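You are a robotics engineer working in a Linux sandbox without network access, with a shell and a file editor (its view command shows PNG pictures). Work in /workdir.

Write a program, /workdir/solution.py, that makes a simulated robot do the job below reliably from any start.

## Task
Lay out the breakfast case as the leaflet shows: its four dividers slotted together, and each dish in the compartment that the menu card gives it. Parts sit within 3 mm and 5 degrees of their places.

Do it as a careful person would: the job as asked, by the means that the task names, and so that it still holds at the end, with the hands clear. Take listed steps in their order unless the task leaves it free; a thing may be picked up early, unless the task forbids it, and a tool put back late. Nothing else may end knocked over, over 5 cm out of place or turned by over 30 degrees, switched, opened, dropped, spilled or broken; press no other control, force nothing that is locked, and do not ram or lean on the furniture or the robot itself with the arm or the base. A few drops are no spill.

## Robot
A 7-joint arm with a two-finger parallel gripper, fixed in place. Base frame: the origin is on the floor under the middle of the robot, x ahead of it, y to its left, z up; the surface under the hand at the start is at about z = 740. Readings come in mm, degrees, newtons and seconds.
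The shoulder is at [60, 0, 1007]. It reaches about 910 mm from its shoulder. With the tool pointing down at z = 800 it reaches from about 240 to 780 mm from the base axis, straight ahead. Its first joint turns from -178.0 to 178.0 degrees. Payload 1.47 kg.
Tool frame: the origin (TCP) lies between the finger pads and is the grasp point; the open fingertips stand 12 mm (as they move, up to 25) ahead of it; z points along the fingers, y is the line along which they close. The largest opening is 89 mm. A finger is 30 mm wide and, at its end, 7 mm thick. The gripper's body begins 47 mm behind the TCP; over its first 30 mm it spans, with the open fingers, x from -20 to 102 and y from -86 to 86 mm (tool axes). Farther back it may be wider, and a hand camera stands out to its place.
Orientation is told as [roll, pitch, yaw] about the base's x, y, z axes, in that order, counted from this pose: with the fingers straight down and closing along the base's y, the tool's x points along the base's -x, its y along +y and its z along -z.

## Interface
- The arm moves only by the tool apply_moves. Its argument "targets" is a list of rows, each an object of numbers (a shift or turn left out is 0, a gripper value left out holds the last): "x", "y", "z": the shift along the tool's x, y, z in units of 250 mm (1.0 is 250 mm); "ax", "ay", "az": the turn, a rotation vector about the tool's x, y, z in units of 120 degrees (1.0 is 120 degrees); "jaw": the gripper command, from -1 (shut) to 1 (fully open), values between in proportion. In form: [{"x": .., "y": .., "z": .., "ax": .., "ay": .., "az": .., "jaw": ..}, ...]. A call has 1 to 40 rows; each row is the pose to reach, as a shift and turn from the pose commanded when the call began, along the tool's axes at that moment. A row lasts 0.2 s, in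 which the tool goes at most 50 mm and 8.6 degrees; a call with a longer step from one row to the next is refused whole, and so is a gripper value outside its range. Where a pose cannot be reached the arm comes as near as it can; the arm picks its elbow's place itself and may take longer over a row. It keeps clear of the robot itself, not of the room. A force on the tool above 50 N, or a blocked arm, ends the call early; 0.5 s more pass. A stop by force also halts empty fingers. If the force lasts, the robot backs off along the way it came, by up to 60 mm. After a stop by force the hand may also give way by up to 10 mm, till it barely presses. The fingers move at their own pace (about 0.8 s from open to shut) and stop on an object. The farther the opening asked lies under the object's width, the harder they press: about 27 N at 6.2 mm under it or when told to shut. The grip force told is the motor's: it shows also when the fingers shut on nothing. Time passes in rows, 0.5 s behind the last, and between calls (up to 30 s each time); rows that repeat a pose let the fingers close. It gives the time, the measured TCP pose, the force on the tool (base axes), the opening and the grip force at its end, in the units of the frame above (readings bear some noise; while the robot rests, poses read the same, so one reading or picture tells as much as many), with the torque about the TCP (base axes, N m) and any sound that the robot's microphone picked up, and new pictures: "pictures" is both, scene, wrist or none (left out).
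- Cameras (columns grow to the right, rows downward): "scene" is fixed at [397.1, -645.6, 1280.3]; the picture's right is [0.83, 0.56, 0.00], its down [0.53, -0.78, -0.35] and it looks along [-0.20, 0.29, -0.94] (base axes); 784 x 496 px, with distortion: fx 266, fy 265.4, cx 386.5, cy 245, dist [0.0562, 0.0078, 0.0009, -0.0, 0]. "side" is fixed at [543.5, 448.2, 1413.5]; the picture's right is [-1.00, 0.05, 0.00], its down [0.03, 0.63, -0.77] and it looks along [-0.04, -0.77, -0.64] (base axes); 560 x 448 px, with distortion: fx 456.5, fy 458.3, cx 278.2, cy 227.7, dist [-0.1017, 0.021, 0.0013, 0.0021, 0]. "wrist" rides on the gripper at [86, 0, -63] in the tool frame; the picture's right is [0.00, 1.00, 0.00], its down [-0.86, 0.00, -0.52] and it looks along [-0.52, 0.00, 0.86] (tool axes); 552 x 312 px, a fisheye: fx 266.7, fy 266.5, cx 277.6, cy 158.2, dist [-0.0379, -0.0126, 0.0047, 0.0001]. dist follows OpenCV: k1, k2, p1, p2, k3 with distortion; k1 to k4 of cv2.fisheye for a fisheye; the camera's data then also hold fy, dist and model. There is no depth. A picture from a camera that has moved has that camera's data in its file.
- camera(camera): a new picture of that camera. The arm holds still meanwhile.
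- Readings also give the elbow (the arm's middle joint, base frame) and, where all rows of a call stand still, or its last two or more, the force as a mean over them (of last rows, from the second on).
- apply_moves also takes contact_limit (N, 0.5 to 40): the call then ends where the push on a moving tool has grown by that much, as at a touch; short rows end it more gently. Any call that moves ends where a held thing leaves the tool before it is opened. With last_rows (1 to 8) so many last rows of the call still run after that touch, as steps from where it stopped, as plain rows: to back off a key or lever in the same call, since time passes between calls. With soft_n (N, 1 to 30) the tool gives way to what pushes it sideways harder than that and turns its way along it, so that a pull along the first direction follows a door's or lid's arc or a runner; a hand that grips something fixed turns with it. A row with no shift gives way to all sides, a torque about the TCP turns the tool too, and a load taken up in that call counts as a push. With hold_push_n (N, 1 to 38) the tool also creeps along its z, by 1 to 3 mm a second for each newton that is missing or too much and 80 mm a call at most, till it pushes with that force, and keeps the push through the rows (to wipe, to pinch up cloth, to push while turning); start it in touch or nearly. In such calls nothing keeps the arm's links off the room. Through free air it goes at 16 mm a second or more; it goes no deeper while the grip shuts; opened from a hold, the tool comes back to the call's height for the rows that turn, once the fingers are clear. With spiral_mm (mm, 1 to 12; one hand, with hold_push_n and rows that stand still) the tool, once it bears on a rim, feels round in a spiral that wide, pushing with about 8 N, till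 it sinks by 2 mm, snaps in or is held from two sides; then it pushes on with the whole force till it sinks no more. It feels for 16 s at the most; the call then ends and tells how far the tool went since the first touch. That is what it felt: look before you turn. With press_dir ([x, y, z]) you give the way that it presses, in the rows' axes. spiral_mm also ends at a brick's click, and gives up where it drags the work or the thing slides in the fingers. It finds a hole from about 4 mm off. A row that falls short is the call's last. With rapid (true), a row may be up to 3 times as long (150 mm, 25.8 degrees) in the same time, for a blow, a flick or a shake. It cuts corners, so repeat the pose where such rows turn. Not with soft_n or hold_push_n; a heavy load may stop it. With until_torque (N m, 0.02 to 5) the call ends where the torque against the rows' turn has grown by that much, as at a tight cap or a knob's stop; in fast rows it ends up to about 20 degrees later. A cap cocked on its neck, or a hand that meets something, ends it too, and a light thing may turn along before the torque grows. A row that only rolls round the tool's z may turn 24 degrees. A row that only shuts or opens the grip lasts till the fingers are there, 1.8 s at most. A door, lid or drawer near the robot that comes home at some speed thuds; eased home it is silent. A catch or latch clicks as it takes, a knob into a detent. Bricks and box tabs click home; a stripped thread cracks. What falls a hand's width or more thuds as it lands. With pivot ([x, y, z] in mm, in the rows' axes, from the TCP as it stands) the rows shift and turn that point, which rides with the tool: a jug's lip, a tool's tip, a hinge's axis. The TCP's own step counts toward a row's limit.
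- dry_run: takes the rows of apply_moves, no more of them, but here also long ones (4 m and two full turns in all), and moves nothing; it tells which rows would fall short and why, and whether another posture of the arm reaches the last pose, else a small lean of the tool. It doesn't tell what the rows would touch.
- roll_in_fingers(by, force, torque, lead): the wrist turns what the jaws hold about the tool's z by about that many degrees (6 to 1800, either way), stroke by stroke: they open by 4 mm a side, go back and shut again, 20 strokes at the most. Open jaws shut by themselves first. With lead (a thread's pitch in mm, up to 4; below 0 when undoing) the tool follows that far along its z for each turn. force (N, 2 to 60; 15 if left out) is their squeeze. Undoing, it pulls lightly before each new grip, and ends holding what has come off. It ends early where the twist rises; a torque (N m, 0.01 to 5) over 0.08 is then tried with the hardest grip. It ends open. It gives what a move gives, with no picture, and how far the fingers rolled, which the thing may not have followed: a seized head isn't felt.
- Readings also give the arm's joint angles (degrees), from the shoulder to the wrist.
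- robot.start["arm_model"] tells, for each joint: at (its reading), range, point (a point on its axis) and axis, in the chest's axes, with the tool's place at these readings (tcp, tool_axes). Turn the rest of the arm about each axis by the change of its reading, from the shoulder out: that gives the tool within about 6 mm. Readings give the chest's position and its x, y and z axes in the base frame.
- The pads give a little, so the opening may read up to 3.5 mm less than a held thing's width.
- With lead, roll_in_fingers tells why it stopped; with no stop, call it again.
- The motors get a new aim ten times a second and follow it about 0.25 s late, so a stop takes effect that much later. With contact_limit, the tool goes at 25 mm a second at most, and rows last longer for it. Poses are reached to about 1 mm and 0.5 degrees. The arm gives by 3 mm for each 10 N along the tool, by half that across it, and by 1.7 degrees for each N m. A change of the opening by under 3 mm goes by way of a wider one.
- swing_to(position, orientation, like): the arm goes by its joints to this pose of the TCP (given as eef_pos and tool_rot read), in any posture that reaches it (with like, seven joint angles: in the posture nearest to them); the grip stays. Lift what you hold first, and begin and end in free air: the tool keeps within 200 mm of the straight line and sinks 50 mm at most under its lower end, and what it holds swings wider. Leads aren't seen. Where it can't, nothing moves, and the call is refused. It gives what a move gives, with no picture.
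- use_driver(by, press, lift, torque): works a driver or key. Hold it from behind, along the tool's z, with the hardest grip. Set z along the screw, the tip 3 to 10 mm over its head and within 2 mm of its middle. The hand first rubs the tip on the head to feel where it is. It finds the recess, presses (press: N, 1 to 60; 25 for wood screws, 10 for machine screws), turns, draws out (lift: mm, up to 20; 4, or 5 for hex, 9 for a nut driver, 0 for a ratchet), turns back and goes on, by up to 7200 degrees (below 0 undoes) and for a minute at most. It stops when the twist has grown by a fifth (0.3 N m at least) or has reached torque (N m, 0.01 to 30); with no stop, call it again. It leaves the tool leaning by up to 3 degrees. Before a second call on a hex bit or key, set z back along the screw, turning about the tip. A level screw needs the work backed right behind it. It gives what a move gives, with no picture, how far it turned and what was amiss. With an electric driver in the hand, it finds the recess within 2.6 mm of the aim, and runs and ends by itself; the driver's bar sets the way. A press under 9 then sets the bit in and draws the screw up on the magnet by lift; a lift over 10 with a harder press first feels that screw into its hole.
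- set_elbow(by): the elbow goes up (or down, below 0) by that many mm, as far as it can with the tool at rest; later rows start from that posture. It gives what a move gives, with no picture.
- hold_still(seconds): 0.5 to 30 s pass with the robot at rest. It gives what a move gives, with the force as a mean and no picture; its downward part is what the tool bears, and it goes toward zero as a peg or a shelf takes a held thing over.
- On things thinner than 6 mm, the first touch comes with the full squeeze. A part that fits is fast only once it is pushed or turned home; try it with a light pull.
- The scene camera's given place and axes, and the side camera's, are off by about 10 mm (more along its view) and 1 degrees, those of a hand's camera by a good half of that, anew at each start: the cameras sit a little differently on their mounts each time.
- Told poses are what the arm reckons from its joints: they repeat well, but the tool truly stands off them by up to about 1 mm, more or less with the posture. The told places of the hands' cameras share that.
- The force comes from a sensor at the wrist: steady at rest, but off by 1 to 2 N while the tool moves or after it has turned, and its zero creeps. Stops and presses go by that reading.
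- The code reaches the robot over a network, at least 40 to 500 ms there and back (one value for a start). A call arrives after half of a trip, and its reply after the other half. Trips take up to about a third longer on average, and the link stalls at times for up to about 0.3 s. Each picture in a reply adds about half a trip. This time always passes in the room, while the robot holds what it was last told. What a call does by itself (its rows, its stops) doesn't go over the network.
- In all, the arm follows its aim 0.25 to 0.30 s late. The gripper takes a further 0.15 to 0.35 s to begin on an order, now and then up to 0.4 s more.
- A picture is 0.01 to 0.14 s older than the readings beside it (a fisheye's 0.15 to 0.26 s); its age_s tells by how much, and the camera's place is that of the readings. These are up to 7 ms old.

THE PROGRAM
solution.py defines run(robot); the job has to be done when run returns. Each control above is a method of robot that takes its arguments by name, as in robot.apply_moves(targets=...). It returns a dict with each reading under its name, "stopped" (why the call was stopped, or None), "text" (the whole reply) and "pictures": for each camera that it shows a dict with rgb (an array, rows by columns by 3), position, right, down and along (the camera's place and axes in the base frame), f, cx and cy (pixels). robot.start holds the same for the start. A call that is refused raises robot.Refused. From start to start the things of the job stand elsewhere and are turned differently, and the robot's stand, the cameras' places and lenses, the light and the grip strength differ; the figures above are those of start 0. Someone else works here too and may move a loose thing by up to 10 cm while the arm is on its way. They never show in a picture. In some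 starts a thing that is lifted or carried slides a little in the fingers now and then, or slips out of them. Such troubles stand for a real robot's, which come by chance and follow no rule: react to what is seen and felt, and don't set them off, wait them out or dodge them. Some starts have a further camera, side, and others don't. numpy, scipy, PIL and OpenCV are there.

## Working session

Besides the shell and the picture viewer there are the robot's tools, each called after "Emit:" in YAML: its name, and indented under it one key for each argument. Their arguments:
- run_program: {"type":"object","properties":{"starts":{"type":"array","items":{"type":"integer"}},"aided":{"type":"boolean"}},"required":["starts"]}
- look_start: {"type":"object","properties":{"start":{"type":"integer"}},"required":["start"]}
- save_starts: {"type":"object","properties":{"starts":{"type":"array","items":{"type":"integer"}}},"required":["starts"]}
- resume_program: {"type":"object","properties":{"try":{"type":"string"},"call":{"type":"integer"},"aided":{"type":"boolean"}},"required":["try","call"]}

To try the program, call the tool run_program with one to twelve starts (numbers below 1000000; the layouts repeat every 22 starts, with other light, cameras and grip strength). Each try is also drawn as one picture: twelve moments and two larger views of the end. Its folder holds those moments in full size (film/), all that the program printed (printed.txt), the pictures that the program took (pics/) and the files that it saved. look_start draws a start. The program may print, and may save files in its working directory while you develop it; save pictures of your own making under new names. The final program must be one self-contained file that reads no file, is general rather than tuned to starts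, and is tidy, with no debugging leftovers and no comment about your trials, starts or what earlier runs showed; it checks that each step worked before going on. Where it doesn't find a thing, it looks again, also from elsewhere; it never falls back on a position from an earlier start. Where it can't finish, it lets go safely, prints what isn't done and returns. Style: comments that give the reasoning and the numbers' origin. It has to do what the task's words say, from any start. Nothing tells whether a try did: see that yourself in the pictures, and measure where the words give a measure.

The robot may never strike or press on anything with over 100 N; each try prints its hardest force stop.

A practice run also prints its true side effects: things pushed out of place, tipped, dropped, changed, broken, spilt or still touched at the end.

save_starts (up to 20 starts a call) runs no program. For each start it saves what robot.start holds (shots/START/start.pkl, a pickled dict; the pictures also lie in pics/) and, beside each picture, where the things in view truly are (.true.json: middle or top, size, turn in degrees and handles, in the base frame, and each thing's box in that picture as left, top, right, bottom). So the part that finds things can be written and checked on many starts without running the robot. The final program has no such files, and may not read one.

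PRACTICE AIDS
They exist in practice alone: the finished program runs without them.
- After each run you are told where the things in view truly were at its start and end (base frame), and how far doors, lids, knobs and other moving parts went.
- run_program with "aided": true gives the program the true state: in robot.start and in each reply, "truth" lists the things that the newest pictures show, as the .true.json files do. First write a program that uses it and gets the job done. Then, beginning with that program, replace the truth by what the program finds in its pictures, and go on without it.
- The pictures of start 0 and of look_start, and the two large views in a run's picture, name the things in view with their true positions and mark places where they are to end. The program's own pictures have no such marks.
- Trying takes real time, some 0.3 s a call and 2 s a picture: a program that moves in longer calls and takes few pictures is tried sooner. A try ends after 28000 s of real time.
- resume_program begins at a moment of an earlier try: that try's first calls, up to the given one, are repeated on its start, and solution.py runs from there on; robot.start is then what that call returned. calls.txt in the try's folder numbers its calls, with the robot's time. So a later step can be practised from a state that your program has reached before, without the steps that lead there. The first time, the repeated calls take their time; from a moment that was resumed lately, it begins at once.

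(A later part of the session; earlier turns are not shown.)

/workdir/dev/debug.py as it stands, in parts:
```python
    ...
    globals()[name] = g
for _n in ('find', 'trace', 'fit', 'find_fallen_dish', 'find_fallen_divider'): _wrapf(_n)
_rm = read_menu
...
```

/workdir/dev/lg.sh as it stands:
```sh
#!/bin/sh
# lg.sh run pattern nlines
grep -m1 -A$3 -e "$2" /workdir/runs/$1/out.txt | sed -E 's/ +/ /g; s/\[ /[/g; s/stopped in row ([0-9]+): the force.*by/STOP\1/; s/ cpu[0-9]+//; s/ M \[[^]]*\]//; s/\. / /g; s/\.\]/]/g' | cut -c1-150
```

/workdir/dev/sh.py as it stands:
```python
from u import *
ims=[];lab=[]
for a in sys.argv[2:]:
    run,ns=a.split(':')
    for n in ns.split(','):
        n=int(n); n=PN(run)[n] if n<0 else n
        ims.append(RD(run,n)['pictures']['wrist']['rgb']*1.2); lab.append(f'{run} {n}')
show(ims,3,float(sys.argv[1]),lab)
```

Emit:
run_program:
  starts: [100,101,102,103,104,105,106,107,108,109,110,111]
  aided: true

```text
start 100: the program ran to its end; ended at 472 s after 272 calls; force stops 0; side effects: none; picture: runs/016_start100/film.png
truly, at the start (base frame, mm): black lacquer breakfast case middle [617.0, 139.0, 755.0], turned 11.0 degrees; long red divider middle [499.0, 399.0, 761.0], turned -92.0 degrees; short black divider middle [603.0, 396.0, 761.0], turned -92.0 degrees; long red divider middle [551.0, 397.0, 761.0], turned -92.0 degrees; short black divider middle [655.0, 394.0, 761.0], turned -92.0 degrees; brown dish middle [581.0, -186.0, 762.0], turned -34.0 degrees; white dish middle [696.0, -72.0, 762.0], turned 95.0 degrees; teal dish middle [406.0, 189.0, 762.0], turned 25.0 degrees; yellow dish middle [711.0, -201.0, 762.0], turned -98.0 degrees; blue dish middle [662.0, -311.0, 762.0],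 turned 69.0 degrees; pink dish middle [612.0, -81.0, 762.0], turned -132.0 degrees; purple dish middle [383.0, -156.0, 762.0], turned -63.0 degrees; orange dish middle [489.0, -48.0, 762.0], turned -176.0 degrees; green dish middle [368.0, 12.0, 762.0], turned 155.0 degrees; divider holder middle [577.0, 396.0, 748.0], turned -92.0 degrees
truly, at the end (base frame, mm): black lacquer breakfast case middle [617.0, 139.0, 755.0], turned 11.0 degrees; long red divider middle [611.0, 171.0, 761.0], turned -169.0 degrees; short black divider middle [652.0, 146.0, 761.0], turned -79.0 degrees; long red divider middle [623.0, 106.0, 761.0], turned -169.0 degrees; short black divider middle [582.0, 132.0, 761.0], turned -79.0 degrees; brown dish middle [560.0, 62.0, 770.0], turned -58.0 degrees; white dish middle [630.0, 75.0, 770.0], turned 58.0 degrees; teal dish middle [701.0, 88.0, 770.0], turned -47.0 degrees; yellow dish middle [547.0, 126.0, 770.0], turned -20.0 degrees; blue dish middle [617.0, 140.0, 770.0], turned 159.0 degrees; pink dish middle [689.0, 153.0, 770.0], turned -56.0 degrees; purple dish middle [535.0, 192.0, 770.0], turned -15.0 degrees; orange dish middle [606.0, 205.0, 770.0], turned -153.0 degrees; green dish middle [676.0, 217.0, 770.0], turned 172.0 degrees; divider holder middle [577.0, 396.0, 748.0], turned -92.0 degrees; leaflet middle [883.0, 179.0, 873.0], turned -92.0 degrees
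The breakfast case is laid out.

start 101: the program ran to its end; ended at 744 s after 386 calls; force stops 0; side effects: none; picture: runs/016_start101/film.png
truly, at the start (base frame, mm): black lacquer breakfast case middle [622.0, 131.0, 755.0], turned 95.0 degrees; long red divider middle [439.0, 361.0, 761.0], turned -90.0 degrees; short black divider middle [543.0, 361.0, 761.0], turned -90.0 degrees; long red divider middle [491.0, 361.0, 761.0], turned -90.0 degrees; short black divider middle [595.0, 362.0, 761.0], turned -90.0 degrees; brown dish middle [513.0, -291.0, 762.0], turned -54.0 degrees; white dish middle [662.0, -265.0, 762.0], turned 25.0 degrees; teal dish middle [508.0, -46.0, 762.0], turned -17.0 degrees; yellow dish middle [352.0, -189.0, 762.0], turned 172.0 degrees; blue dish middle [590.0, -58.0, 762.0], turned 70.0 degrees; pink dish middle [593.0, -159.0, 762.0], turned -177.0 degrees; purple dish middle [360.0, -96.0, 762.0], turned 161.0 degrees; orange dish middle [684.0, -79.0, 762.0], turned 166.0 degrees; green dish middle [410.0, 96.0, 762.0], turned 118.0 degrees
truly, at the end (base frame, mm): black lacquer breakfast case middle [622.0, 131.0, 755.0], turned 95.0 degrees; long red divider middle [655.0, 134.0, 761.0], turned -85.0 degrees; short black divider middle [625.0, 95.0, 761.0], turned -175.0 degrees; long red divider middle [589.0, 128.0, 761.0], turned -85.0 degrees; short black divider middle [619.0, 167.0, 761.0], turned -175.0 degrees; brown dish middle [551.0, 198.0, 770.0], turned -60.0 degrees; white dish middle [556.0, 126.0, 770.0], turned 13.0 degrees; teal dish middle [563.0, 54.0, 770.0], turned -5.0 degrees; yellow dish middle [617.0, 203.0, 770.0], turned 166.0 degrees; blue dish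 middle [622.0, 131.0, 770.0], turned 27.0 degrees; pink dish middle [628.0, 60.0, 770.0], turned -73.0 degrees; purple dish middle [682.0, 209.0, 770.0], turned -138.0 degrees; orange dish middle [688.0, 137.0, 770.0], turned -134.0 degrees; green dish middle [694.0, 65.0, 770.0], turned 106.0 degrees; leaflet middle [890.0, 167.0, 873.0], turned -94.0 degrees; menu card middle [853.0, -186.0, 834.0], turned -95.0 degrees
blue dish: it slipped out of the fingers
blue dish: the hand cannot get at it
The breakfast case is laid out.

start 102: the program ran to its end; ended at 573 s after 274 calls; force stops 0; side effects: none; picture: runs/016_start102/film.png
truly, at the start (base frame, mm): black lacquer breakfast case middle [628.0, 119.0, 755.0], turned -1.0 degrees; long red divider middle [480.0, 382.0, 761.0], turned -67.0 degrees; short black divider middle [576.0, 421.0, 761.0], turned -67.0 degrees; long red divider middle [528.0, 402.0, 761.0], turned -67.0 degrees; short black divider middle [624.0, 441.0, 761.0], turned -67.0 degrees; brown dish middle [636.0, -92.0, 762.0], turned -76.0 degrees; white dish middle [404.0, -280.0, 762.0], turned -173.0 degrees; teal dish middle [718.0, -157.0, 762.0], turned -173.0 degrees; yellow dish middle [296.0, -94.0, 762.0], turned 162.0 degrees; blue dish middle [395.0, -99.0, 762.0], turned -68.0 degrees; pink dish middle [486.0, -64.0, 762.0], turned -30.0 degrees; purple dish middle [548.0, -212.0, 762.0], turned 122.0 degrees; orange dish middle [428.0, 118.0, 762.0], turned 43.0 degrees; green dish middle [680.0, -279.0, 762.0], turned 12.0 degrees; divider holder middle [552.0, 411.0, 748.0], turned -67.0 degrees
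truly, at the end (base frame, mm): black lacquer breakfast case middle [628.0, 119.0, 755.0], turned -1.0 degrees; long red divider middle [629.0, 152.0, 761.0], turned 179.0 degrees; short black divider middle [664.0, 117.0, 761.0], turned -91.0 degrees; long red divider middle [627.0, 86.0, 761.0], turned 179.0 degrees; short black divider middle [592.0, 120.0, 761.0], turned -91.0 degrees; brown dish middle [554.0, 55.0, 770.0], turned -16.0 degrees; white dish middle [626.0, 54.0, 770.0], turned -83.0 degrees; teal dish middle [698.0, 51.0, 770.0], turned -106.0 degrees; yellow dish middle [556.0, 121.0, 770.0], turned -127.0 degrees; blue dish middle [628.0, 119.0, 770.0], turned -3.0 degrees; pink dish middle [700.0, 118.0, 770.0], turned 27.0 degrees; purple dish middle [557.0, 186.0, 770.0], turned 165.0 degrees; orange dish middle [629.0, 185.0, 770.0], turned 43.0 degrees; green dish middle [701.0, 183.0, 770.0], turned 42.0 degrees; leaflet middle [854.0, 186.0, 873.0], turned -90.0 degrees; divider holder middle [552.0, 411.0, 748.0], turned -67.0 degrees
The breakfast case is laid out.

start 103: the program ran to its end; ended at 588 s after 314 calls; force stops 0; side effects: none; picture: runs/016_start103/film.png
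truly, at the start (base frame, mm): black lacquer breakfast case middle [597.0, 116.0, 755.0], turned -84.0 degrees; long red divider middle [391.0, 361.0, 761.0], turned -71.0 degrees; short black divider middle [489.0, 394.0, 761.0], turned -71.0 degrees; long red divider middle [440.0, 378.0, 761.0], turned -71.0 degrees; short black divider middle [538.0, 411.0, 761.0], turned -71.0 degrees; brown dish middle [694.0, -241.0, 762.0], turned -115.0 degrees; white dish middle [596.0, -229.0, 762.0], turned 91.0 degrees; teal dish middle [423.0, 18.0, 762.0], turned -19.0 degrees; yellow dish middle [632.0, -83.0, 762.0], turned 18.0 degrees; blue dish middle [750.0, -65.0, 762.0], turned 124.0 degrees; pink dish middle [579.0, -330.0, 762.0], turned 77.0 degrees; purple dish middle [489.0, -216.0, 762.0], turned -139.0 degrees; orange dish middle [435.0, -76.0, 762.0], turned -15.0 degrees; green dish middle [430.0, 150.0, 762.0], turned 0.0 degrees
truly, at the end (base frame, mm): black lacquer breakfast case middle [597.0, 116.0, 755.0], turned -84.0 degrees; long red divider middle [630.0, 119.0, 761.0], turned -84.0 degrees; short black divider middle [602.0, 80.0, 761.0], turned -174.0 degrees; long red divider middle [565.0, 112.0, 761.0], turned -84.0 degrees; short black divider middle [594.0, 152.0, 761.0], turned -174.0 degrees; brown dish middle [525.0, 180.0, 770.0], turned -127.0 degrees; white dish middle [533.0, 108.0, 770.0], turned 85.0 degrees; teal dish middle [541.0, 37.0, 770.0], turned -14.0 degrees; yellow dish middle [590.0, 187.0, 770.0], turned -12.0 degrees; blue dish middle [598.0, 115.0, 770.0], turned 88.0 degrees; pink dish middle [605.0, 44.0, 770.0], turned 113.0 degrees; purple dish middle [656.0, 194.0, 770.0], turned -67.0 degrees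; orange dish middle [664.0, 122.0, 770.0], turned 52.0 degrees; green dish middle [671.0, 51.0, 770.0], turned -18.0 degrees; divider holder middle [465.0, 386.0, 748.0], turned -71.0 degrees; leaflet middle [910.0, 143.0, 873.0], turned -92.0 degrees
back long divider: it slipped out of the fingers
The breakfast case is laid out.

start 104: the program ran to its end; ended at 603 s after 292 calls; force stops 0; side effects: none; picture: runs/016_start104/film.png
truly, at the start (base frame, mm): black lacquer breakfast case middle [538.0, -415.0, 755.0], turned -117.0 degrees; long red divider middle [644.0, -139.0, 761.0], turned -129.0 degrees; short black divider middle [725.0, -203.0, 761.0], turned -129.0 degrees; long red divider middle [685.0, -171.0, 761.0], turned -129.0 degrees; short black divider middle [766.0, -236.0, 761.0], turned -129.0 degrees; brown dish middle [374.0, -574.0, 762.0], turned -118.0 degrees; white dish middle [250.0, -406.0, 762.0], turned -6.0 degrees; teal dish middle [271.0, -551.0, 762.0], turned -135.0 degrees; yellow dish middle [271.0, -678.0, 762.0], turned -145.0 degrees; blue dish middle [429.0, -190.0, 762.0], turned 113.0 degrees; pink dish middle [353.0, -308.0, 762.0], turned 0.0 degrees; purple dish middle [205.0, -617.0, 762.0], turned -4.0 degrees; orange dish middle [423.0, -646.0, 762.0], turned -67.0 degrees; green dish middle [89.0, -551.0, 762.0], turned -43.0 degrees
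truly, at the end (base frame, mm): black lacquer breakfast case middle [538.0, -415.0, 755.0], turned -117.0 degrees; long red divider middle [567.0, -430.0, 761.0], turned 63.0 degrees; short black divider middle [521.0, -447.0, 761.0], turned 153.0 degrees; long red divider middle [508.0, -400.0, 761.0], turned 63.0 degrees; short black divider middle [554.0, -383.0, 761.0], turned 153.0 degrees; brown dish middle [513.0, -321.0, 770.0], turned -124.0 degrees; white dish middle [480.0, -385.0, 770.0], turned -6.0 degrees; teal dish middle [447.0, -449.0, 770.0], turned -117.0 degrees; yellow dish middle [571.0, -351.0, 770.0], turned -61.0 degrees; blue dish middle [539.0, -415.0, 770.0], turned 71.0 degrees; pink dish middle [506.0, -480.0, 770.0], turned 0.0 degrees; purple dish middle [630.0, -381.0, 770.0], turned 2.0 degrees; orange dish middle [597.0, -445.0, 770.0], turned -87.0 degrees; green dish middle [564.0, -509.0, 770.0], turned -7.0 degrees; divider holder middle [705.0, -187.0, 748.0], turned -128.0 degrees; leaflet middle [778.0, -561.0, 873.0], turned -139.0 degrees
back long divider: it slipped out of the fingers
The breakfast case is laid out.

start 105: the program ran to its end; ended at 499 s after 274 calls; force stops 0; side effects: none; picture: runs/016_start105/film.png
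truly, at the start (base frame, mm): black lacquer breakfast case middle [590.0, 270.0, 755.0], turned -90.0 degrees; long red divider middle [472.0, 506.0, 761.0], turned -62.0 degrees; short black divider middle [564.0, 555.0, 761.0], turned -62.0 degrees; long red divider middle [518.0, 531.0, 761.0], turned -62.0 degrees; short black divider middle [610.0, 579.0, 761.0], turned -62.0 degrees; brown dish middle [398.0, -133.0, 762.0], turned -60.0 degrees; white dish middle [712.0, 5.0, 762.0], turned -72.0 degrees; teal dish middle [521.0, 27.0, 762.0], turned -137.0 degrees; yellow dish middle [672.0, -151.0, 762.0], turned 75.0 degrees; blue dish middle [636.0, 86.0, 762.0], turned -163.0 degrees; pink dish middle [496.0, -96.0, 762.0], turned -77.0 degrees; purple dish middle [368.0, 77.0, 762.0], turned -15.0 degrees; orange dish middle [430.0, 294.0, 762.0], turned -126.0 degrees; green dish middle [590.0, -71.0, 762.0], turned 92.0 degrees; menu card middle [856.0, -103.0, 834.0], turned -82.0 degrees
truly, at the end (base frame, mm): black lacquer breakfast case middle [590.0, 270.0, 755.0], turned -90.0 degrees; long red divider middle [623.0, 270.0, 761.0], turned -90.0 degrees; short black divider middle [590.0, 235.0, 761.0], turned 180.0 degrees; long red divider middle [557.0, 270.0, 761.0], turned -90.0 degrees; short black divider middle [590.0, 306.0, 761.0], turned 180.0 degrees; brown dish middle [525.0, 342.0, 770.0], turned 0.0 degrees; white dish middle [524.0, 270.0, 770.0], turned -30.0 degrees; teal dish middle [525.0, 199.0, 770.0], turned -119.0 degrees; yellow dish middle [590.0, 342.0, 770.0], turned 45.0 degrees; blue dish middle [591.0, 270.0, 770.0], turned -133.0 degrees; pink dish middle [590.0, 198.0, 770.0], turned -47.0 degrees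; purple dish middle [656.0, 342.0, 770.0], turned 21.0 degrees; orange dish middle [656.0, 270.0, 770.0], turned -130.0 degrees; green dish middle [656.0, 198.0, 770.0], turned 116.0 degrees; divider holder middle [541.0, 543.0, 748.0], turned -62.0 degrees; leaflet middle [839.0, 307.0, 873.0], turned -98.0 degrees
The breakfast case is laid out.

start 106: the program ran to its end; ended at 442 s after 264 calls; force stops 0; side effects: none; picture: runs/016_start106/film.png
truly, at the start (base frame, mm): black lacquer breakfast case middle [596.0, -385.0, 755.0], turned -135.0 degrees; long red divider middle [656.0, -58.0, 761.0], turned -151.0 degrees; short black divider middle [706.0, -150.0, 761.0], turned -151.0 degrees; long red divider middle [681.0, -104.0, 761.0], turned -151.0 degrees; short black divider middle [731.0, -195.0, 761.0], turned -151.0 degrees; brown dish middle [309.0, -279.0, 762.0], turned 156.0 degrees; white dish middle [405.0, -578.0, 762.0], turned 60.0 degrees; teal dish middle [404.0, -332.0, 762.0], turned -91.0 degrees; yellow dish middle [387.0, -709.0, 762.0], turned -136.0 degrees; blue dish middle [490.0, -242.0, 762.0], turned 4.0 degrees; pink dish middle [435.0, -495.0, 762.0], turned 146.0 degrees; purple dish middle [240.0, -543.0, 762.0], turned 166.0 degrees; orange dish middle [581.0, -635.0, 762.0], turned -24.0 degrees; green dish middle [296.0, -653.0, 762.0], turned -120.0 degrees; divider holder middle [694.0, -127.0, 748.0], turned -151.0 degrees
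truly, at the end (base frame, mm): black lacquer breakfast case middle [596.0, -385.0, 755.0], turned -135.0 degrees; long red divider middle [619.0, -409.0, 761.0], turned -135.0 degrees; short black divider middle [570.0, -411.0, 761.0], turned 135.0 degrees; long red divider middle [572.0, -363.0, 761.0], turned -135.0 degrees; short black divider middle [621.0, -361.0, 761.0], turned 135.0 degrees; brown dish middle [599.0, -289.0, 770.0], turned 120.0 degrees; white dish middle [550.0, -339.0, 770.0], turned 114.0 degrees; teal dish middle [499.0, -390.0, 770.0], turned -91.0 degrees; yellow dish middle [646.0, -334.0, 770.0], turned -82.0 degrees; blue dish middle [595.0, -385.0, 770.0], turned -50.0 degrees; pink dish middle [545.0, -436.0, 770.0], turned 157.0 degrees; purple dish middle [693.0, -381.0, 770.0], turned -121.0 degrees; orange dish middle [642.0, -432.0, 770.0], turned 24.0 degrees; green dish middle [592.0, -483.0, 770.0], turned -90.0 degrees; divider holder middle [694.0, -127.0, 748.0], turned -151.0 degrees; leaflet middle [861.0, -527.0, 873.0], turned -126.0 degrees
The breakfast case is laid out.

start 107: the program ran to its end; ended at 532 s after 302 calls; force stops 0; side effects: none; picture: runs/016_start107/film.png
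truly, at the start (base frame, mm): black lacquer breakfast case middle [541.0, 115.0, 755.0], turned -96.0 degrees; long red divider middle [470.0, 367.0, 761.0], turned -92.0 degrees; short black divider middle [574.0, 364.0, 761.0], turned -92.0 degrees; long red divider middle [522.0, 366.0, 761.0], turned -92.0 degrees; short black divider middle [626.0, 363.0, 761.0], turned -92.0 degrees; brown dish middle [651.0, -196.0, 762.0], turned 27.0 degrees; white dish middle [657.0, -365.0, 762.0], turned -117.0 degrees; teal dish middle [550.0, -94.0, 762.0], turned -43.0 degrees; yellow dish middle [657.0, -73.0, 762.0], turned -19.0 degrees; blue dish middle [709.0, 56.0, 762.0], turned 166.0 degrees; pink dish middle [516.0, -212.0, 762.0], turned 111.0 degrees; purple dish middle [509.0, -345.0, 762.0], turned -101.0 degrees; orange dish middle [378.0, 31.0, 762.0], turned -112.0 degrees; green dish middle [403.0, -137.0, 762.0], turned -132.0 degrees; divider holder middle [548.0, 365.0, 748.0], turned -92.0 degrees
truly, at the end (base frame, mm): black lacquer breakfast case middle [541.0, 115.0, 755.0], turned -96.0 degrees; long red divider middle [574.0, 112.0, 761.0], turned -96.0 degrees; short black divider middle [537.0, 79.0, 761.0], turned 174.0 degrees; long red divider middle [508.0, 118.0, 761.0], turned -96.0 degrees; short black divider middle [545.0, 151.0, 761.0], turned 174.0 degrees; brown dish middle [484.0, 193.0, 770.0], turned 69.0 degrees; white dish middle [476.0, 122.0, 770.0], turned -130.0 degrees; teal dish middle [469.0, 50.0, 770.0], turned -25.0 degrees; yellow dish middle [549.0, 187.0, 770.0], turned 11.0 degrees; blue dish middle [542.0, 115.0, 770.0], turned -171.0 degrees; pink dish middle [535.0, 44.0, 770.0], turned 141.0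 degrees; purple dish middle [614.0, 180.0, 770.0], turned -41.0 degrees; orange dish middle [607.0, 109.0, 770.0], turned -76.0 degrees; green dish middle [600.0, 38.0, 770.0], turned -102.0 degrees; divider holder middle [547.0, 365.0, 748.0], turned -92.0 degrees; leaflet middle [887.0, 122.0, 873.0], turned -92.0 degrees
The breakfast case is laid out.

start 108: the program ran to its end; ended at 478 s after 269 calls; force stops 0; side effects: none; picture: runs/016_start108/film.png
truly, at the start (base frame, mm): black lacquer breakfast case middle [628.0, 121.0, 755.0], turned -93.0 degrees; long red divider middle [559.0, 446.0, 761.0], turned -106.0 degrees; short black divider middle [658.0, 417.0, 761.0], turned -106.0 degrees; long red divider middle [608.0, 431.0, 761.0], turned -106.0 degrees; short black divider middle [708.0, 402.0, 761.0], turned -106.0 degrees; brown dish middle [662.0, -332.0, 762.0], turned 128.0 degrees; white dish middle [733.0, -64.0, 762.0], turned 151.0 degrees; teal dish middle [401.0, 147.0, 762.0], turned -8.0 degrees; yellow dish middle [703.0, -195.0, 762.0], turned -2.0 degrees; blue dish middle [437.0, 0.0, 762.0], turned -141.0 degrees; pink dish middle [418.0, -131.0, 762.0], turned 161.0 degrees; purple dish middle [526.0, -301.0, 762.0], turned -177.0 degrees; orange dish middle [624.0, -50.0, 762.0], turned -149.0 degrees; green dish middle [616.0, -241.0, 762.0], turned -16.0 degrees; divider holder middle [633.0, 424.0, 748.0], turned -106.0 degrees
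truly, at the end (base frame, mm): black lacquer breakfast case middle [628.0, 121.0, 755.0], turned -93.0 degrees; long red divider middle [661.0, 121.0, 761.0], turned -93.0 degrees; short black divider middle [626.0, 85.0, 761.0], turned 179.0 degrees; long red divider middle [595.0, 122.0, 761.0], turned -93.0 degrees; short black divider middle [629.0, 157.0, 761.0], turned 178.0 degrees; brown dish middle [567.0, 196.0, 770.0], turned 117.0 degrees; white dish middle [563.0, 124.0, 770.0], turned 115.0 degrees; teal dish middle [560.0, 52.0, 770.0], turned -26.0 degrees; yellow dish middle [631.0, 194.0, 770.0], turned 48.0 degrees; blue dish middle [628.0, 122.0, 770.0], turned -102.0 degrees; pink dish middle [625.0, 49.0, 770.0], turned -175.0 degrees; purple dish middle [697.0, 190.0, 770.0], turned -109.0 degrees; orange dish middle [694.0, 119.0, 770.0], turned -97.0 degrees; green dish middle [692.0, 47.0, 770.0], turned 15.0 degrees; divider holder middle [633.0, 424.0, 748.0], turned -106.0 degrees; leaflet middle [886.0, 192.0, 873.0], turned -90.0 degrees
The breakfast case is laid out.

start 109: the program ran to its end; ended at 464 s after 269 calls; force stops 0; side effects: none; picture: runs/016_start109/film.png
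truly, at the start (base frame, mm): black lacquer breakfast case middle [438.0, 96.0, 755.0], turned 7.0 degrees; long red divider middle [444.0, 485.0, 761.0], turned -123.0 degrees; short black divider middle [530.0, 428.0, 761.0], turned -123.0 degrees; long red divider middle [487.0, 456.0, 761.0], turned -123.0 degrees; short black divider middle [574.0, 399.0, 761.0], turned -123.0 degrees; brown dish middle [459.0, -225.0, 762.0], turned 99.0 degrees; white dish middle [624.0, 75.0, 762.0], turned 63.0 degrees; teal dish middle [631.0, -49.0, 762.0], turned 5.0 degrees; yellow dish middle [721.0, -86.0, 762.0], turned -144.0 degrees; blue dish middle [627.0, 192.0, 762.0], turned -153.0 degrees; pink dish middle [352.0, -102.0, 762.0], turned 124.0 degrees; purple dish middle [582.0, -236.0, 762.0], turned -155.0 degrees; orange dish middle [733.0, 101.0, 762.0], turned 101.0 degrees; green dish middle [459.0, -90.0, 762.0], turned 138.0 degrees; divider holder middle [509.0, 442.0, 748.0], turned -123.0 degrees
truly, at the end (base frame, mm): black lacquer breakfast case middle [438.0, 96.0, 755.0], turned 7.0 degrees; long red divider middle [434.0, 129.0, 761.0], turned -173.0 degrees; short black divider middle [474.0, 100.0, 761.0], turned -83.0 degrees; long red divider middle [443.0, 63.0, 761.0], turned -173.0 degrees; short black divider middle [402.0, 92.0, 761.0], turned -83.0 degrees; brown dish middle [375.0, 22.0, 770.0], turned -171.0 degrees; white dish middle [447.0, 31.0, 770.0], turned 15.0 degrees; teal dish middle [518.0, 40.0, 770.0], turned -37.0 degrees; yellow dish middle [367.0, 87.0, 770.0], turned 180.0 degrees; blue dish middle [438.0, 96.0, 770.0], turned 147.0 degrees; pink dish middle [510.0, 106.0, 770.0], turned -152.0 degrees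; purple dish middle [359.0, 152.0, 770.0], turned -107.0 degrees; orange dish middle [430.0, 161.0, 770.0], turned 119.0 degrees; green dish middle [501.0, 170.0, 770.0], turned 174.0 degrees
The breakfast case is laid out.

start 110: the program ran to its end; ended at 1048 s after 580 calls; force stops 0; side effects: none; picture: runs/016_start110/film.png
truly, at the start (base frame, mm): black lacquer breakfast case middle [590.0, -328.0, 755.0], turned -135.0 degrees; long red divider middle [659.0, -31.0, 761.0], turned -147.0 degrees; short black divider middle [715.0, -119.0, 761.0], turned -147.0 degrees; long red divider middle [687.0, -75.0, 761.0], turned -147.0 degrees; short black divider middle [744.0, -162.0, 761.0], turned -147.0 degrees; brown dish middle [404.0, -551.0, 762.0], turned -64.0 degrees; white dish middle [507.0, -590.0, 762.0], turned -65.0 degrees; teal dish middle [335.0, -289.0, 762.0], turned -97.0 degrees; yellow dish middle [128.0, -558.0, 762.0], turned -108.0 degrees; blue dish middle [412.0, -415.0, 762.0], turned 42.0 degrees; pink dish middle [205.0, -382.0, 762.0], turned -85.0 degrees; purple dish middle [283.0, -444.0, 762.0], turned 142.0 degrees; orange dish middle [454.0, -190.0, 762.0], turned -150.0 degrees; green dish middle [252.0, -662.0, 762.0], turned 166.0 degrees
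truly, at the end (base frame, mm): black lacquer breakfast case middle [590.0, -328.0, 755.0], turned -135.0 degrees; long red divider middle [613.0, -350.0, 761.0], turned -135.0 degrees; short black divider middle [564.0, -354.0, 761.0], turned 137.0 degrees; long red divider middle [566.0, -305.0, 761.0], turned -134.0 degrees; short black divider middle [615.0, -302.0, 761.0], turned 136.0 degrees; brown dish middle [593.0, -231.0, 770.0], turned -89.0 degrees; white dish middle [543.0, -281.0, 770.0], turned -15.0 degrees; teal dish middle [493.0, -334.0, 770.0], turned -85.0 degrees; yellow dish middle [642.0, -276.0, 770.0], turned -33.0 degrees; blue dish middle [589.0, -328.0, 770.0], turned 6.0 degrees; pink dish middle [540.0, -380.0, 770.0], turned -48.0 degrees; purple dish middle [687.0, -323.0, 770.0], turned -152.0 degrees; orange dish middle [636.0, -375.0, 770.0], turned -126.0 degrees; green dish middle [586.0, -425.0, 770.0], turned -158.0 degrees; divider holder middle [701.0, -97.0, 748.0], turned -147.0 degrees; leaflet middle [775.0, -552.0, 873.0], turned -137.0 degrees
front long divider: it slipped out of the fingers
left short divider: it did not go into its slot
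left short divider: it did not go into its slot
left short divider: it did not go into its slot
left short divider: it did not go into its slot
left short divider: it did not go into its slot
left short divider: it did not go into its slot
The breakfast case is laid out.

start 111: the program ran to its end; ended at 509 s after 273 calls; force stops 0; side effects: none; picture: runs/016_start111/film.png
truly, at the start (base frame, mm): black lacquer breakfast case middle [527.0, 117.0, 755.0], turned -5.0 degrees; long red divider middle [400.0, 383.0, 761.0], turned -101.0 degrees; short black divider middle [502.0, 363.0, 761.0], turned -101.0 degrees; long red divider middle [451.0, 373.0, 761.0], turned -101.0 degrees; short black divider middle [553.0, 353.0, 761.0], turned -101.0 degrees; brown dish middle [586.0, -246.0, 762.0], turned -160.0 degrees; white dish middle [347.0, -167.0, 762.0], turned -30.0 degrees; teal dish middle [362.0, -19.0, 762.0], turned 84.0 degrees; yellow dish middle [695.0, -262.0, 762.0], turned 110.0 degrees; blue dish middle [482.0, -85.0, 762.0], turned -74.0 degrees; pink dish middle [708.0, -147.0, 762.0], turned -91.0 degrees; purple dish middle [497.0, -243.0, 762.0], turned 154.0 degrees; orange dish middle [707.0, -37.0, 762.0], turned 86.0 degrees; green dish middle [629.0, -128.0, 762.0], turned -160.0 degrees
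truly, at the end (base frame, mm): black lacquer breakfast case middle [527.0, 117.0, 755.0], turned -5.0 degrees; long red divider middle [531.0, 149.0, 761.0], turned 175.0 degrees; short black divider middle [564.0, 112.0, 761.0], turned -96.0 degrees; long red divider middle [525.0, 83.0, 761.0], turned 175.0 degrees; short black divider middle [493.0, 119.0, 761.0], turned -96.0 degrees; brown dish middle [450.0, 58.0, 770.0], turned -88.0 degrees; white dish middle [522.0, 52.0, 770.0], turned 47.0 degrees; teal dish middle [593.0, 45.0, 770.0], turned 138.0 degrees; yellow dish middle [456.0, 124.0, 770.0], turned -178.0 degrees; blue dish middle [528.0, 118.0, 770.0], turned -14.0 degrees; pink dish middle [600.0, 110.0, 770.0], turned -31.0 degrees; purple dish middle [464.0, 189.0, 770.0], turned -152.0 degrees; orange dish middle [534.0, 182.0, 770.0], turned 98.0 degrees; green dish middle [605.0, 175.0, 770.0], turned -130.0 degrees; divider holder middle [476.0, 368.0, 748.0], turned -101.0 degrees; leaflet middle [874.0, 173.0, 873.0], turned -95.0 degrees
The breakfast case is laid out.
```

```bash
cd /workdir/dev && python3 sum.py 016; ./lg.sh 016_start110 'lay red #[4-9]' 200 | grep -v '^ find\|^look_round' | head -120
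```

```text
016_start100 1111 menu0.19; astray [] max0.7; t472 cpu22; TRUE max 2.3 n>3: 0
016_start101 1111 menu0.70; blue#185 set_down SLIP; turn_up#240; blue#240 turn_up the hand cannot get at it; astray ['pink'] max3.3; t744 cpu71; TRUE max 1.5 n>3: 0
016_start102 1111 menu0.36; astray [] max1.2; t572 cpu21; TRUE max 1.3 n>3: 0
016_start103 1111 menu0.84; red#39 slot_in SLIP; astray ['teal'] max2.7; t587 cpu47; TRUE max 2.2 n>3: 0
016_start104 1111 menu0.55; red#36 slot_in SLIP; astray [] max2.2; t602 cpu35; TRUE max 1.2 n>3: 0
016_start105 1111 menu0.67; astray [] max0.9; t499 cpu23; TRUE max 1.4 n>3: 0
016_start106 1111 menu0.24; astray [] max1.5; t442 cpu21; TRUE max 2.0 n>3: 0
016_start107 1111 menu0.45; astray [] max1.1; t532 cpu25; TRUE max 1.8 n>3: 0
016_start108 1111 menu0.72; astray [] max1.4; t478 cpu22; TRUE max 2.3 n>3: 0
016_start109 1111 menu0.50; astray [] max1.3; t464 cpu22; TRUE max 1.4 n>3: 0
016_start110 1115555551 menu0.81; red#51 take SLIP; black#134 lower it did not go into its slot; black#182 lower it did not go into its slot; black#230 lower it did not go into its slot; black#278 lower it did not go into its slot; black#326 lower it did not go into its slot; black#374 lower it did not go into its slot; astray [] max1.7; t1048 cpu64; TRUE max 1.9 n>3: 0
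016_start111 1111 menu0.64; astray [] max1.9; t508 cpu22; TRUE max 3.0 n>3: 0
lay red #46 [-32, 655, 798, -78, 0, 0]
take red #46 [-32, 655, 798, -78, 0, 0]
 cost 628
 trace #49 [687 -75 761] [-0.9 -1.5 0 0 0 -0.4] q0.71 long red err [-0.2 0 0 ] -0.1 tilt 0
 #51 t101 [704.5, -64.1, 784.1] F [0.0, 0.1, 0.0] w 19.8 
 TROUBLE in take it slipped out of the fingers
let_go #54 [-6, 648, 808, -39, 0, 10]
lay red #55 [-6, 648, 865, -39, 0, 10]
recover red #55 [-6, 648, 865, -39, 0, 10]
count #55 [-6, 648, 865, -39, 0, 10]
 trace #66 [701 -97 748] [-4.7 -0.9 0 0 0 1.1] q0.59 divider h err [-0.1 -0.2 0 ] -0.2 tilt 0
 trace #66 [709 -55 762] [1.9 -1 -6.8 36.2 -0.9 -0 ] q0.41 long red err [-26.4 -4.5 -4.3] 0.6 tilt 0
 trace #66 [717 -58 761] [-3 0.4 -0.2 49.9 -1.2 0.4] q0.52 long red err [-31.3 0.8 -0 ] 0.5 tilt 0
 trace #66 [711 -59 762] [2.8 -1.9 1.1 -7.1 0.2 0.5] q0.57 long red err [-25.5 -1.5 0.8] 0.2 tilt 0
 trace #66 [710 -65 761] [6 1.9 -1.9 -27.6 -0.5 1 ] q0.47 long red err [-22.2 3.2 -0.6] 0.4 tilt 0
 trace #66 [717 -62 757] [-1.4 -4.3 -4 -34.5 0.5 0.1] q0.44 long red err [-29.6 -1 -6.2] 0.2 tilt 0
 trace #66 [688 -69 760] [-0.7 0.9 -5.2 28.8 -1.6 1.3] q0.46 long red err [-1.1 -1.6 -4.7] 1.6 tilt 0
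 trace #66 [690 -74 761] [-0 -0.5 -0 46.1 -0.3 0.5] q0.61 long red err [-0.3 -0.1 0.4] 0.3 tilt 0
 trace #66 [690 -74 762] [0.3 -0.5 0.6 0.2 0.1 0.7] q0.72 long red err [-0 -0.2 0.6] 0.4 tilt 0
 trace #66 [692 -77 762] [-0.2 2.5 -1.8 -28.3 0.4 0.6] q0.60 long red err [-0.4 3.3 -0.4] 0.4 tilt 0
 trace #66 [692 -78 759] [0.5 -2.1 -3.8 -36.7 0 0.2] q0.51 long red err [0.2 0.8 -4.5] -0.2 tilt 0
 trace #66 [662 -81 762] [-0.4 -0.9 -8.6 54.7 -0.4 0.6] q0.42 long red err [27.3 -7.7 -4.1] 0.3 tilt 0
 trace #66 [663 -92 761] [4.2 0.6 0.4 49.6 -0.2 0.2] q0.50 long red err [32 0.8 -0.3] -0.0 tilt 0
 trace #66 [665 -88 762] [1.2 -1.4 1.1 -6.3 0.1 0.7] q0.57 long red err [28.9 -1.6 1 ] 0.5 tilt 0
 trace #66 [666 -93 761] [2.8 2.6 -2.1 -28.8 0.3 0.9] q0.47 long red err [30.6 3.1 -0.7] 0.6 tilt 0
 trace #66 [666 -94 759] [3.2 -2.1 -3.7 -39.6 0.1 1.9] q0.43 long red err [30.9 -0.1 -4.7] 0.4 tilt 0
 trace #66 [689 -73 762] [-0.2 -1.2 -0.1 8.6 0.1 -0.1] q0.70 long red err [-0.2 -1.5 0.7] 0.4 tilt 0
 trace #66 [690 -74 762] [-0.1 0 0.1 0 -0.1 0 ] q0.72 long red err [-0.1 -0.2 0.7] 0.5 tilt 0
 trace #66 [690 -74 761] [-0 -0.1 -0.2 -14.3 -0.1 0.1] q0.71 long red err [-0 -0.3 0.4] 0.5 tilt 0
 trace #66 [689 -73 762] [0.4 1.3 -0.4 8.9 0 0 ] q0.67 long red err [0.4 1.5 -1.2] 0.4 tilt 0
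 trace #66 [690 -74 763] [0.2 0.2 -1.3 -1.8 0.3 -0 ] q0.66 long red err [0.2 0.5 -1.9] 0.5 tilt 0
 trace #66 [691 -73 762] [-1 -0.1 -0.8 -15.6 0.1 -0 ] q0.64 long red err [-1 0.4 -1.4] 0.5 tilt 0
 trace #66 [749 -106 757] [-5.6 3.6 6.2 -24.3 0.5 -0.9] q0.42 short bla err [-35.5 0.1 7.1] -1.7 tilt 0
 trace #66 [746 -101 762] [-6.6 -0 0.7 53.4 -0.7 1.4] q0.52 short bla err [-36.3 2 0.4] 0.2 tilt 0
 trace #66 [744 -102 761] [-3.9 0.5 0 8.7 -0.9 1.4] q0.58 short bla err [-33.6 1.9 0.3] -0.0 tilt 0
 trace #66 [731 -108 761] [10.6 -1.1 1.5 -51.1 -0.5 2 ] q0.53 short bla err [-19.1 -0.9 0.5] 0.3 tilt 0
 trace #66 [739 -99 760] [-0.8 -1 4.9 41.5 1.2 -1.2] q0.44 short bla err [-30.6 1.4 3.6] 0.2 tilt 0
 trace #66 [718 -124 759] [2.3 1.9 5.6 -21.7 0.9 -0.5] q0.48 short bla err [0.4 -0.5 6.3] -2.2 tilt 0
 trace #66 [716 -120 761] [1 0.3 1 53.7 -0.8 0.9] q0.59 short bla err [-0.7 1.5 0.3] -0.3 tilt 0
 trace #66 [717 -120 761] [0.9 1.1 -0.3 9.2 0.6 1.2] q0.67 short bla err [-0.8 1.5 -0.5] -0.1 tilt 0
 trace #66 [714 -119 761] [2.8 -0.6 0.8 -49.6 1.1 0.1] q0.59 short bla err [1.1 -0.5 0.1] -0.9 tilt 0
 trace #66 [712 -116 758] [2.8 -2.6 4.7 40.1 0.7 -0.1] q0.48 short bla err [1 0.7 4.9] -0.7 tilt 0
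 trace #66 [695 -134 767] [-0.8 -5.8 1.9 43.4 -0.6 1.4] q0.46 short bla err [25.4 -3.3 5.7] -0.3 tilt 0
 trace #66 [698 -132 761] [-5.1 1.5 0.9 52.8 1 1.9] q0.56 short bla err [21.2 1.6 -0.1] 0.1 tilt 0
 trace #66 [696 -133 760] [-2.7 1.9 -0.6 9.9 0.9 1.3] q0.61 short bla err [23.6 1.8 -0.5] -0.0 tilt 0
 trace #66 [692 -133 761] [0.5 -0.7 0.5 -49.8 1.5 1 ] q0.56 short bla err [26.7 -1.1 0.2] 0.0 tilt 0
 trace #66 [690 -131 760] [1.2 -0.6 3.8 43 1.3 0.2] q0.48 short bla err [27.4 2 3.4] -0.2 tilt 0
 trace #66 [717 -119 761] [-1.2 -0.1 0.1 14 -0.1 -0.2] q0.67 short bla err [-2 1.5 -0.4] -0.3 tilt 0
 trace #66 [716 -120 761] [0.6 -0.2 -0 -3.5 -0.2 0.1] q0.69 short bla err [-0.1 1.4 -0.4] 0.0 tilt 0
 trace #66 [715 -121 761] [1.7 0.1 -0 -18.1 -0.4 -0 ] q0.67 short bla err [1 1.7 -0.4] -0.2 tilt 0
 trace #66 [716 -120 761] [0.7 0.2 -0.3 13.8 0.2 0 ] q0.67 short bla err [-0 -1.5 0.1] -0.1 tilt 0
 trace #66 [715 -120 761] [1.7 0.4 -0.8 -5.4 -0.3 -0.4] q0.69 short bla err [0.9 -1.1 -0.4] 0.3 tilt 0
 trace #66 [716 -121 761] [0.9 -0.4 -0.2 -17.9 0.2 -0.1] q0.66 short bla err [0.2 -1.9 0.1] -0.0 tilt 0
 trace #66 [766 -156 760] [5.6 0.7 6.4 -17 -0 -0.5] q0.48 short bla err [-21.8 -1.5 6.6] -0.2 tilt 0
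 trace #66 [766 -148 765] [0.9 -3.4 2.9 44 -0.8 -0.7] q0.47 short bla err [-26.3 -0.2 4.9] -0.6 tilt 0
 trace #66 [771 -145 764] [-4 0 2.7 1.2 -0.5 -0.1] q0.54 short bla err [-31.3 0.4 3 ] -0.4 tilt 0
 trace #66 [767 -152 763] [2.6 4 -1.5 -25.9 0.3 0.3] q0.56 short bla err [-24.8 4.7 0.2] 0.1 tilt 0
 trace #66 [768 -155 760] [3.3 -1.1 -6.4 -16.4 0.9 -0.2] q0.47 short bla err [-23.9 0.9 -7.2] 0.6 tilt 0
 trace #66 [749 -167 761] [-2.4 0.4 6.5 -14.8 0 0.1] q0.52 short bla err [-1.8 -1.3 6.7] -0.3 tilt 0
 trace #66 [743 -162 765] [0 -3.6 2.4 43.7 -0 -0.1] q0.56 short bla err [0.7 -0.7 4.2] -0.4 tilt 0
 trace #66 [743 -163 763] [0.2 -0 1.8 0.8 0.3 0 ] q0.67 short bla err [0.9 0.3 1.8] -0.2 tilt 0
 trace #66 [744 -167 763] [1.7 4.1 -1.8 -25.7 0.5 0.1] q0.63 short bla err [2.3 4.8 0.1] 0.1 tilt 0
 trace #66 [740 -157 763] [0.2 2.1 6.9 11.8 -0.4 -0.3] q0.53 short bla err [0.9 3.4 6 ] -0.6 tilt 0
 trace #66 [728 -181 759] [-4.5 1.9 7.3 -12.1 0.3 -0.3] q0.51 short bla err [24.1 0.4 7.9] -0.5 tilt 0
 trace #66 [723 -182 766] [0.2 -0 7.6 -8.5 0.2 0.5] q0.49 short bla err [28.8 -1.2 7.9] -0.1 tilt 0
 trace #66 [719 -178 763] [0.7 -0.2 1.8 1.6 1.5 0.2] q0.57 short bla err [29.3 0.1 2.6] -0.0 tilt 0
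 trace #66 [724 -180 762] [-2.4 3.4 -2.5 -26.3 -0.3 0.1] q0.58 short bla err [26.3 4.5 -1 ] -0.3 tilt 0
 trace #66 [718 -188 758] [7 -2.5 -7.2 -14.5 -0.7 0.6] q0.51 short bla err [35.5 -0.9 -8.4] -0.9 tilt 0
 trace #66 [743 -163 763] [0.6 -0.1 0.5 15.1 -0.1 -0 ] q0.66 short bla err [1.5 0.3 2.3] -0.2 tilt 0
 trace #66 [743 -163 763] [0.2 -0 0.4 0.5 -0.1 0 ] q0.67 short bla err [1.1 0.3 2.1] -0.2 tilt 0
 trace #66 [744 -162 763] [-0.5 -0.1 0.1 -14.8 -0.1 0.1] q0.68 short bla err [0.4 0.2 1.8] -0.2 tilt 0
 trace #66 [744 -162 762] [-0.5 0 1 13.3 0.3 -0 ] q0.66 short bla err [0.3 -0 -0.8] -0.1 tilt 0
 trace #66 [744 -162 762] [-0.5 0.2 1.2 -0.8 0 -0.1] q0.68 short bla err [0.4 -0.1 -0.6] -0.1 tilt 0
 trace #66 [745 -164 761] [-0.4 -1 1.7 -9.1 -0.2 0 ] q0.66 short bla err [0.5 -1.7 -0.2] -0.2 tilt 0
 filled [1, 2, 3]
take red #66 [-14, 598, 930, 130, 0, 0]
 cost 631
 trace #69 [690 -74 761] [-2.7 0.6 0 0 0 0.5] q0.76 long red err [-0 0.6 0 ] 0.5 tilt 0
 #71 t149 [707.3, -62.2, 784.8] F [0.1, -0.3, 0.1] w 20.5 
slot_in red #73 [-6, 650, 808, -38, 0, 10]
 fit #76 [590 -328 755] [-0.2 0.3 0 0 0 0.1] q0.70 black lac err [-0.1 -0.1 0 ] 0.5 tilt 0
 trace #76 [587 -283 816] [-0.2 0.3 0 -0 0 -0.4] q0.64 long red err [-0.4 -0.1 0.8] -0.1 tilt 1
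lower #76 [-26, 605, 839, -72, 0, 10]
 #78 t163 [580.6, -289.8, 784.8] F [-0.3, -0.1, 0.6] w 6.1 stopped in row 19: the force on the tool changed b 
press_home #79 [-29, 596, 785, -75, 0, 10]
 #83 t172 [567.2, -305.1, 798.4] F [0.0, 0.4, 0.9] w 0.0 stopped in row 12: the force on the tool changed b 
 -> -0.1
lay black #83 [-31, 591, 798, -77, 0, 0]
take black #83 [-31, 591, 798, -77, 0, 0]
 cost 666
 trace #86 [715 -119 761] [-6.4 -1.2 0 0 0 -0.2] q0.73 short bla err [0.6 0.1 0 ] -0.1 tilt 0
 #88 t180 [721.8, -114.2, 784.1] F [0.0, -0.3, -0.1] w 19.8 
slot_in black #90 [-10, 672, 808, -43, 0, 10]
 fit #93 [590 -327 755] [-0.2 -0.5 0 0 0 -0 ] q0.54 black lac err [-0.2 -0.6 0 ] 0.5 tilt 0
 trace #93 [586 -374 816] [-0 0.4 0 0 0 -0.3] q0.82 short bla err [0.3 0.4 -0.3] -0.4 tilt 0
lower #93 [-36, 654, 839, 9, 0, 10]
 #95 t195 [570.5, -359.1, 783.7] F [0.0, -0.5, 0.2] w 6.1 stopped in row 19: the force on the tool changed b 
press_home #96 [-35, 623, 784, 9, 0, 10]
 #101 t205 [565.1, -353.4, 798.5] F [-0.1, 0.3, 0.9] w 0.0 stopped in row 12: the force on the tool changed b 
 -> 0.0
lay black #101 [-35, 616, 798, 10, 0, 0]
take black #101 [-35, 616, 798, 10, 0, 0]
 cost 702
 trace #105 [727 -173 761] [-2 0.5 0 0 0 -1.3] q0.69 short bla err [-20.2 0.3 0 ] -0.2 tilt 0
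 trace #107 [744 -163 761] [-2.6 -0.3 0 0 0 -0.5] q0.77 short bla err [-0.6 -0.4 0 ] 0.0 tilt 0
 trace #109 [725 -174 761] [-3.3 -0 0 0 0 1.4] q0.66 short bla err [-22.3 -0.4 0 ] -0.3 tilt 0
 trace #111 [743 -163 761] [1.9 0.6 0 0 0 0.7] q0.72 short bla err [-1.3 -0.3 0 ] -0.1 tilt 0
 trace #113 [727 -174 761] [-3 1.1 0 0 0 -3.8] q0.63 short bla err [-21 -0.6 0 ] 0.4 tilt 0
 trace #115 [743 -163 761] [2.6 1.1 0 0 0 0.6] q0.74 short bla err [-1 -0.2 0 ] 0.1 tilt 0
 trace #117 [723 -176 761] [-6.6 -1 0 0 0 -0.2] q0.67 short bla err [-25.1 -0.1 0 ] 0.2 tilt 0
 #119 t229 [729.4, -171.7, 784.2] F [0.1, 0.3, -0.1] w 19.8 
slot_in black #121 [-14, 691, 808, -48, 0, 10]
 fit #124 [590 -328 755] [0.3 0.2 0 0 0 0.1] q0.63 black lac err [0 -0.4 0 ] 0.5 tilt 0
 trace #124 [635 -322 816] [-1.2 0.6 0 0 0 -0.3] q0.53 short bla err [-25.4 0.5 0.3] 0.2 tilt 0
lower #124 [-29, 668, 839, 15, 0, 10]
 #126 t242 [620.9, -308.7, 800.3] F [0.4, 0.2, 0.4] w 6.1 stopped in row 12: the force on the tool changed b 
 #128 t245 [620.7, -309.1, 801.3] F [1.0, 1.1, 0.7] w 6.1 stopped in row 10: the force on the tool changed b 
 #130 t249 [622.3, -308.0, 800.1] F [-0.3, 0.2, 0.5] w 6.1 stopped in row 12: the force on the tool changed b 
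 #132 t253 [622.0, -309.1, 800.2] F [-0.2, 0.1, 0.6] w 6.1 stopped in row 11: the force on the tool changed b 
 #134 t257 [620.6, -307.6, 800.0] F [0.0, 0.4, 0.7] w 6.1 stopped in row 11: the force on the tool changed b 
```

```bash
cd /workdir/dev && sed -i "s/for _n in ('find', 'trace', 'fit', 'find_fallen_dish', 'find_fallen_divider')/for _n in ('find', 'trace', 'fit', 'find_fallen_dish', 'find_fallen_divider', 'settle_divider')/" debug.py && python3 sh.py 1 016_start110:105,107,109,124; ./lg.sh 016_start110 'take black #101' 8;  ./lg.sh 016_start111 'lay purple' 18
```

```text
take black #101 [-35, 616, 798, 10, 0, 0]
 cost 702
 find #105 [729 -172 761] t0 q0.91 short bla err [-18.2 0.2 0 ] 1.1 tilt 0
 trace #105 [727 -173 761] [-2 0.5 0 0 0 -1.3] q0.69 short bla err [-20.2 0.3 0 ] -0.2 tilt 0
 find #107 [746 -161 761] t0 q0.88 short bla err [2 -0.1 0 ] 0.5 tilt 0
 trace #107 [744 -163 761] [-2.6 -0.3 0 0 0 -0.5] q0.77 short bla err [-0.6 -0.4 0 ] 0.0 tilt 0
 find #109 [728 -173 761] t0 q0.89 short bla err [-19 -0.9 0 ] -1.7 tilt 0
 trace #109 [725 -174 761] [-3.3 -0 0 0 0 1.4] q0.66 short bla err [-22.3 -0.4 0 ] -0.3 tilt 0
 find #111 [742 -165 761] t0 q0.88 short bla err [-3.2 -1 0 ] -0.8 tilt 0
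lay purple #141 [21, 507, 847, -3, 0, 0]
take purple #141 [21, 507, 847, -3, 0, 0]
 find #145 [496 -244 762] t0 q0.94 purple di err [-0.6 -0.5 0.5] tilt 0
 trace #145 [497 -243 762] [0.5 0.9 0 0 0 0 ] q0.77 purple di err [-0.1 0.3 0.5] tilt 0
 #147 t287 [497.1, -242.6, 793.2] F [0.1, -0.3, -0.3] w 70.4 
 trace #148 [497 -242 762] [-0.3 0.4 0 0 0 0 ] q0.74 purple di err [-0.4 0.7 0.5] tilt 0
set_down purple #149 [-29, 500, 793, 1, 0, 0]
 fit #152 [528 116 755] [1 -0.2 0 0 0 -0.2] q0.54 black lac err [1.2 -0.6 0 ] -0.7 tilt 0
 trace #152 [461 189 834] [-0.4 0.3 0.3 -0 0.2 -0 ] q0.75 purple di err [-0.6 0.3 0.2] tilt 0
 #155 t304 [463.6, 189.1, 801.5] F [-0.5, -0.1, 0.5] w 51.5 stopped in row 14: the force on the tool changed b 
 fit #158 [528 116 755] [-0.6 0 0 0 0 0.2] q0.56 black lac err [0.6 -0.6 0 ] -0.5 tilt 0
 find #158 [463 189 770] t0 q0.95 purple di err [-1.4 0.1 0.5] tilt 0
 trace #158 [463 189 770] [0.6 -0.2 0 0 0 0 ] q0.82 purple di err [-0.8 -0.1 0.5] tilt 0
lay pink #158 [25, 446, 846, 1, 0, 0]
take pink #158 [25, 446, 846, 1, 0, 0]
 find #162 [708 -148 762] t0 q0.94 pink dish err [0.4 -0.8 0.5] tilt 0
 trace #162 [708 -147 762] [0.1 1.1 0 0 0 0 ] q0.74 pink dish err [0.5 0.2 0.5] tilt 0
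 #164 t318 [708.5, -146.6, 792.8] F [0.4, -0.2, -0.4] w 70.1 
 trace #165 [708 -147 762] [-0.4 0.2 0 0 0 0 ] q0.76 pink dish err [0.1 0.5 0.5] tilt 0
```

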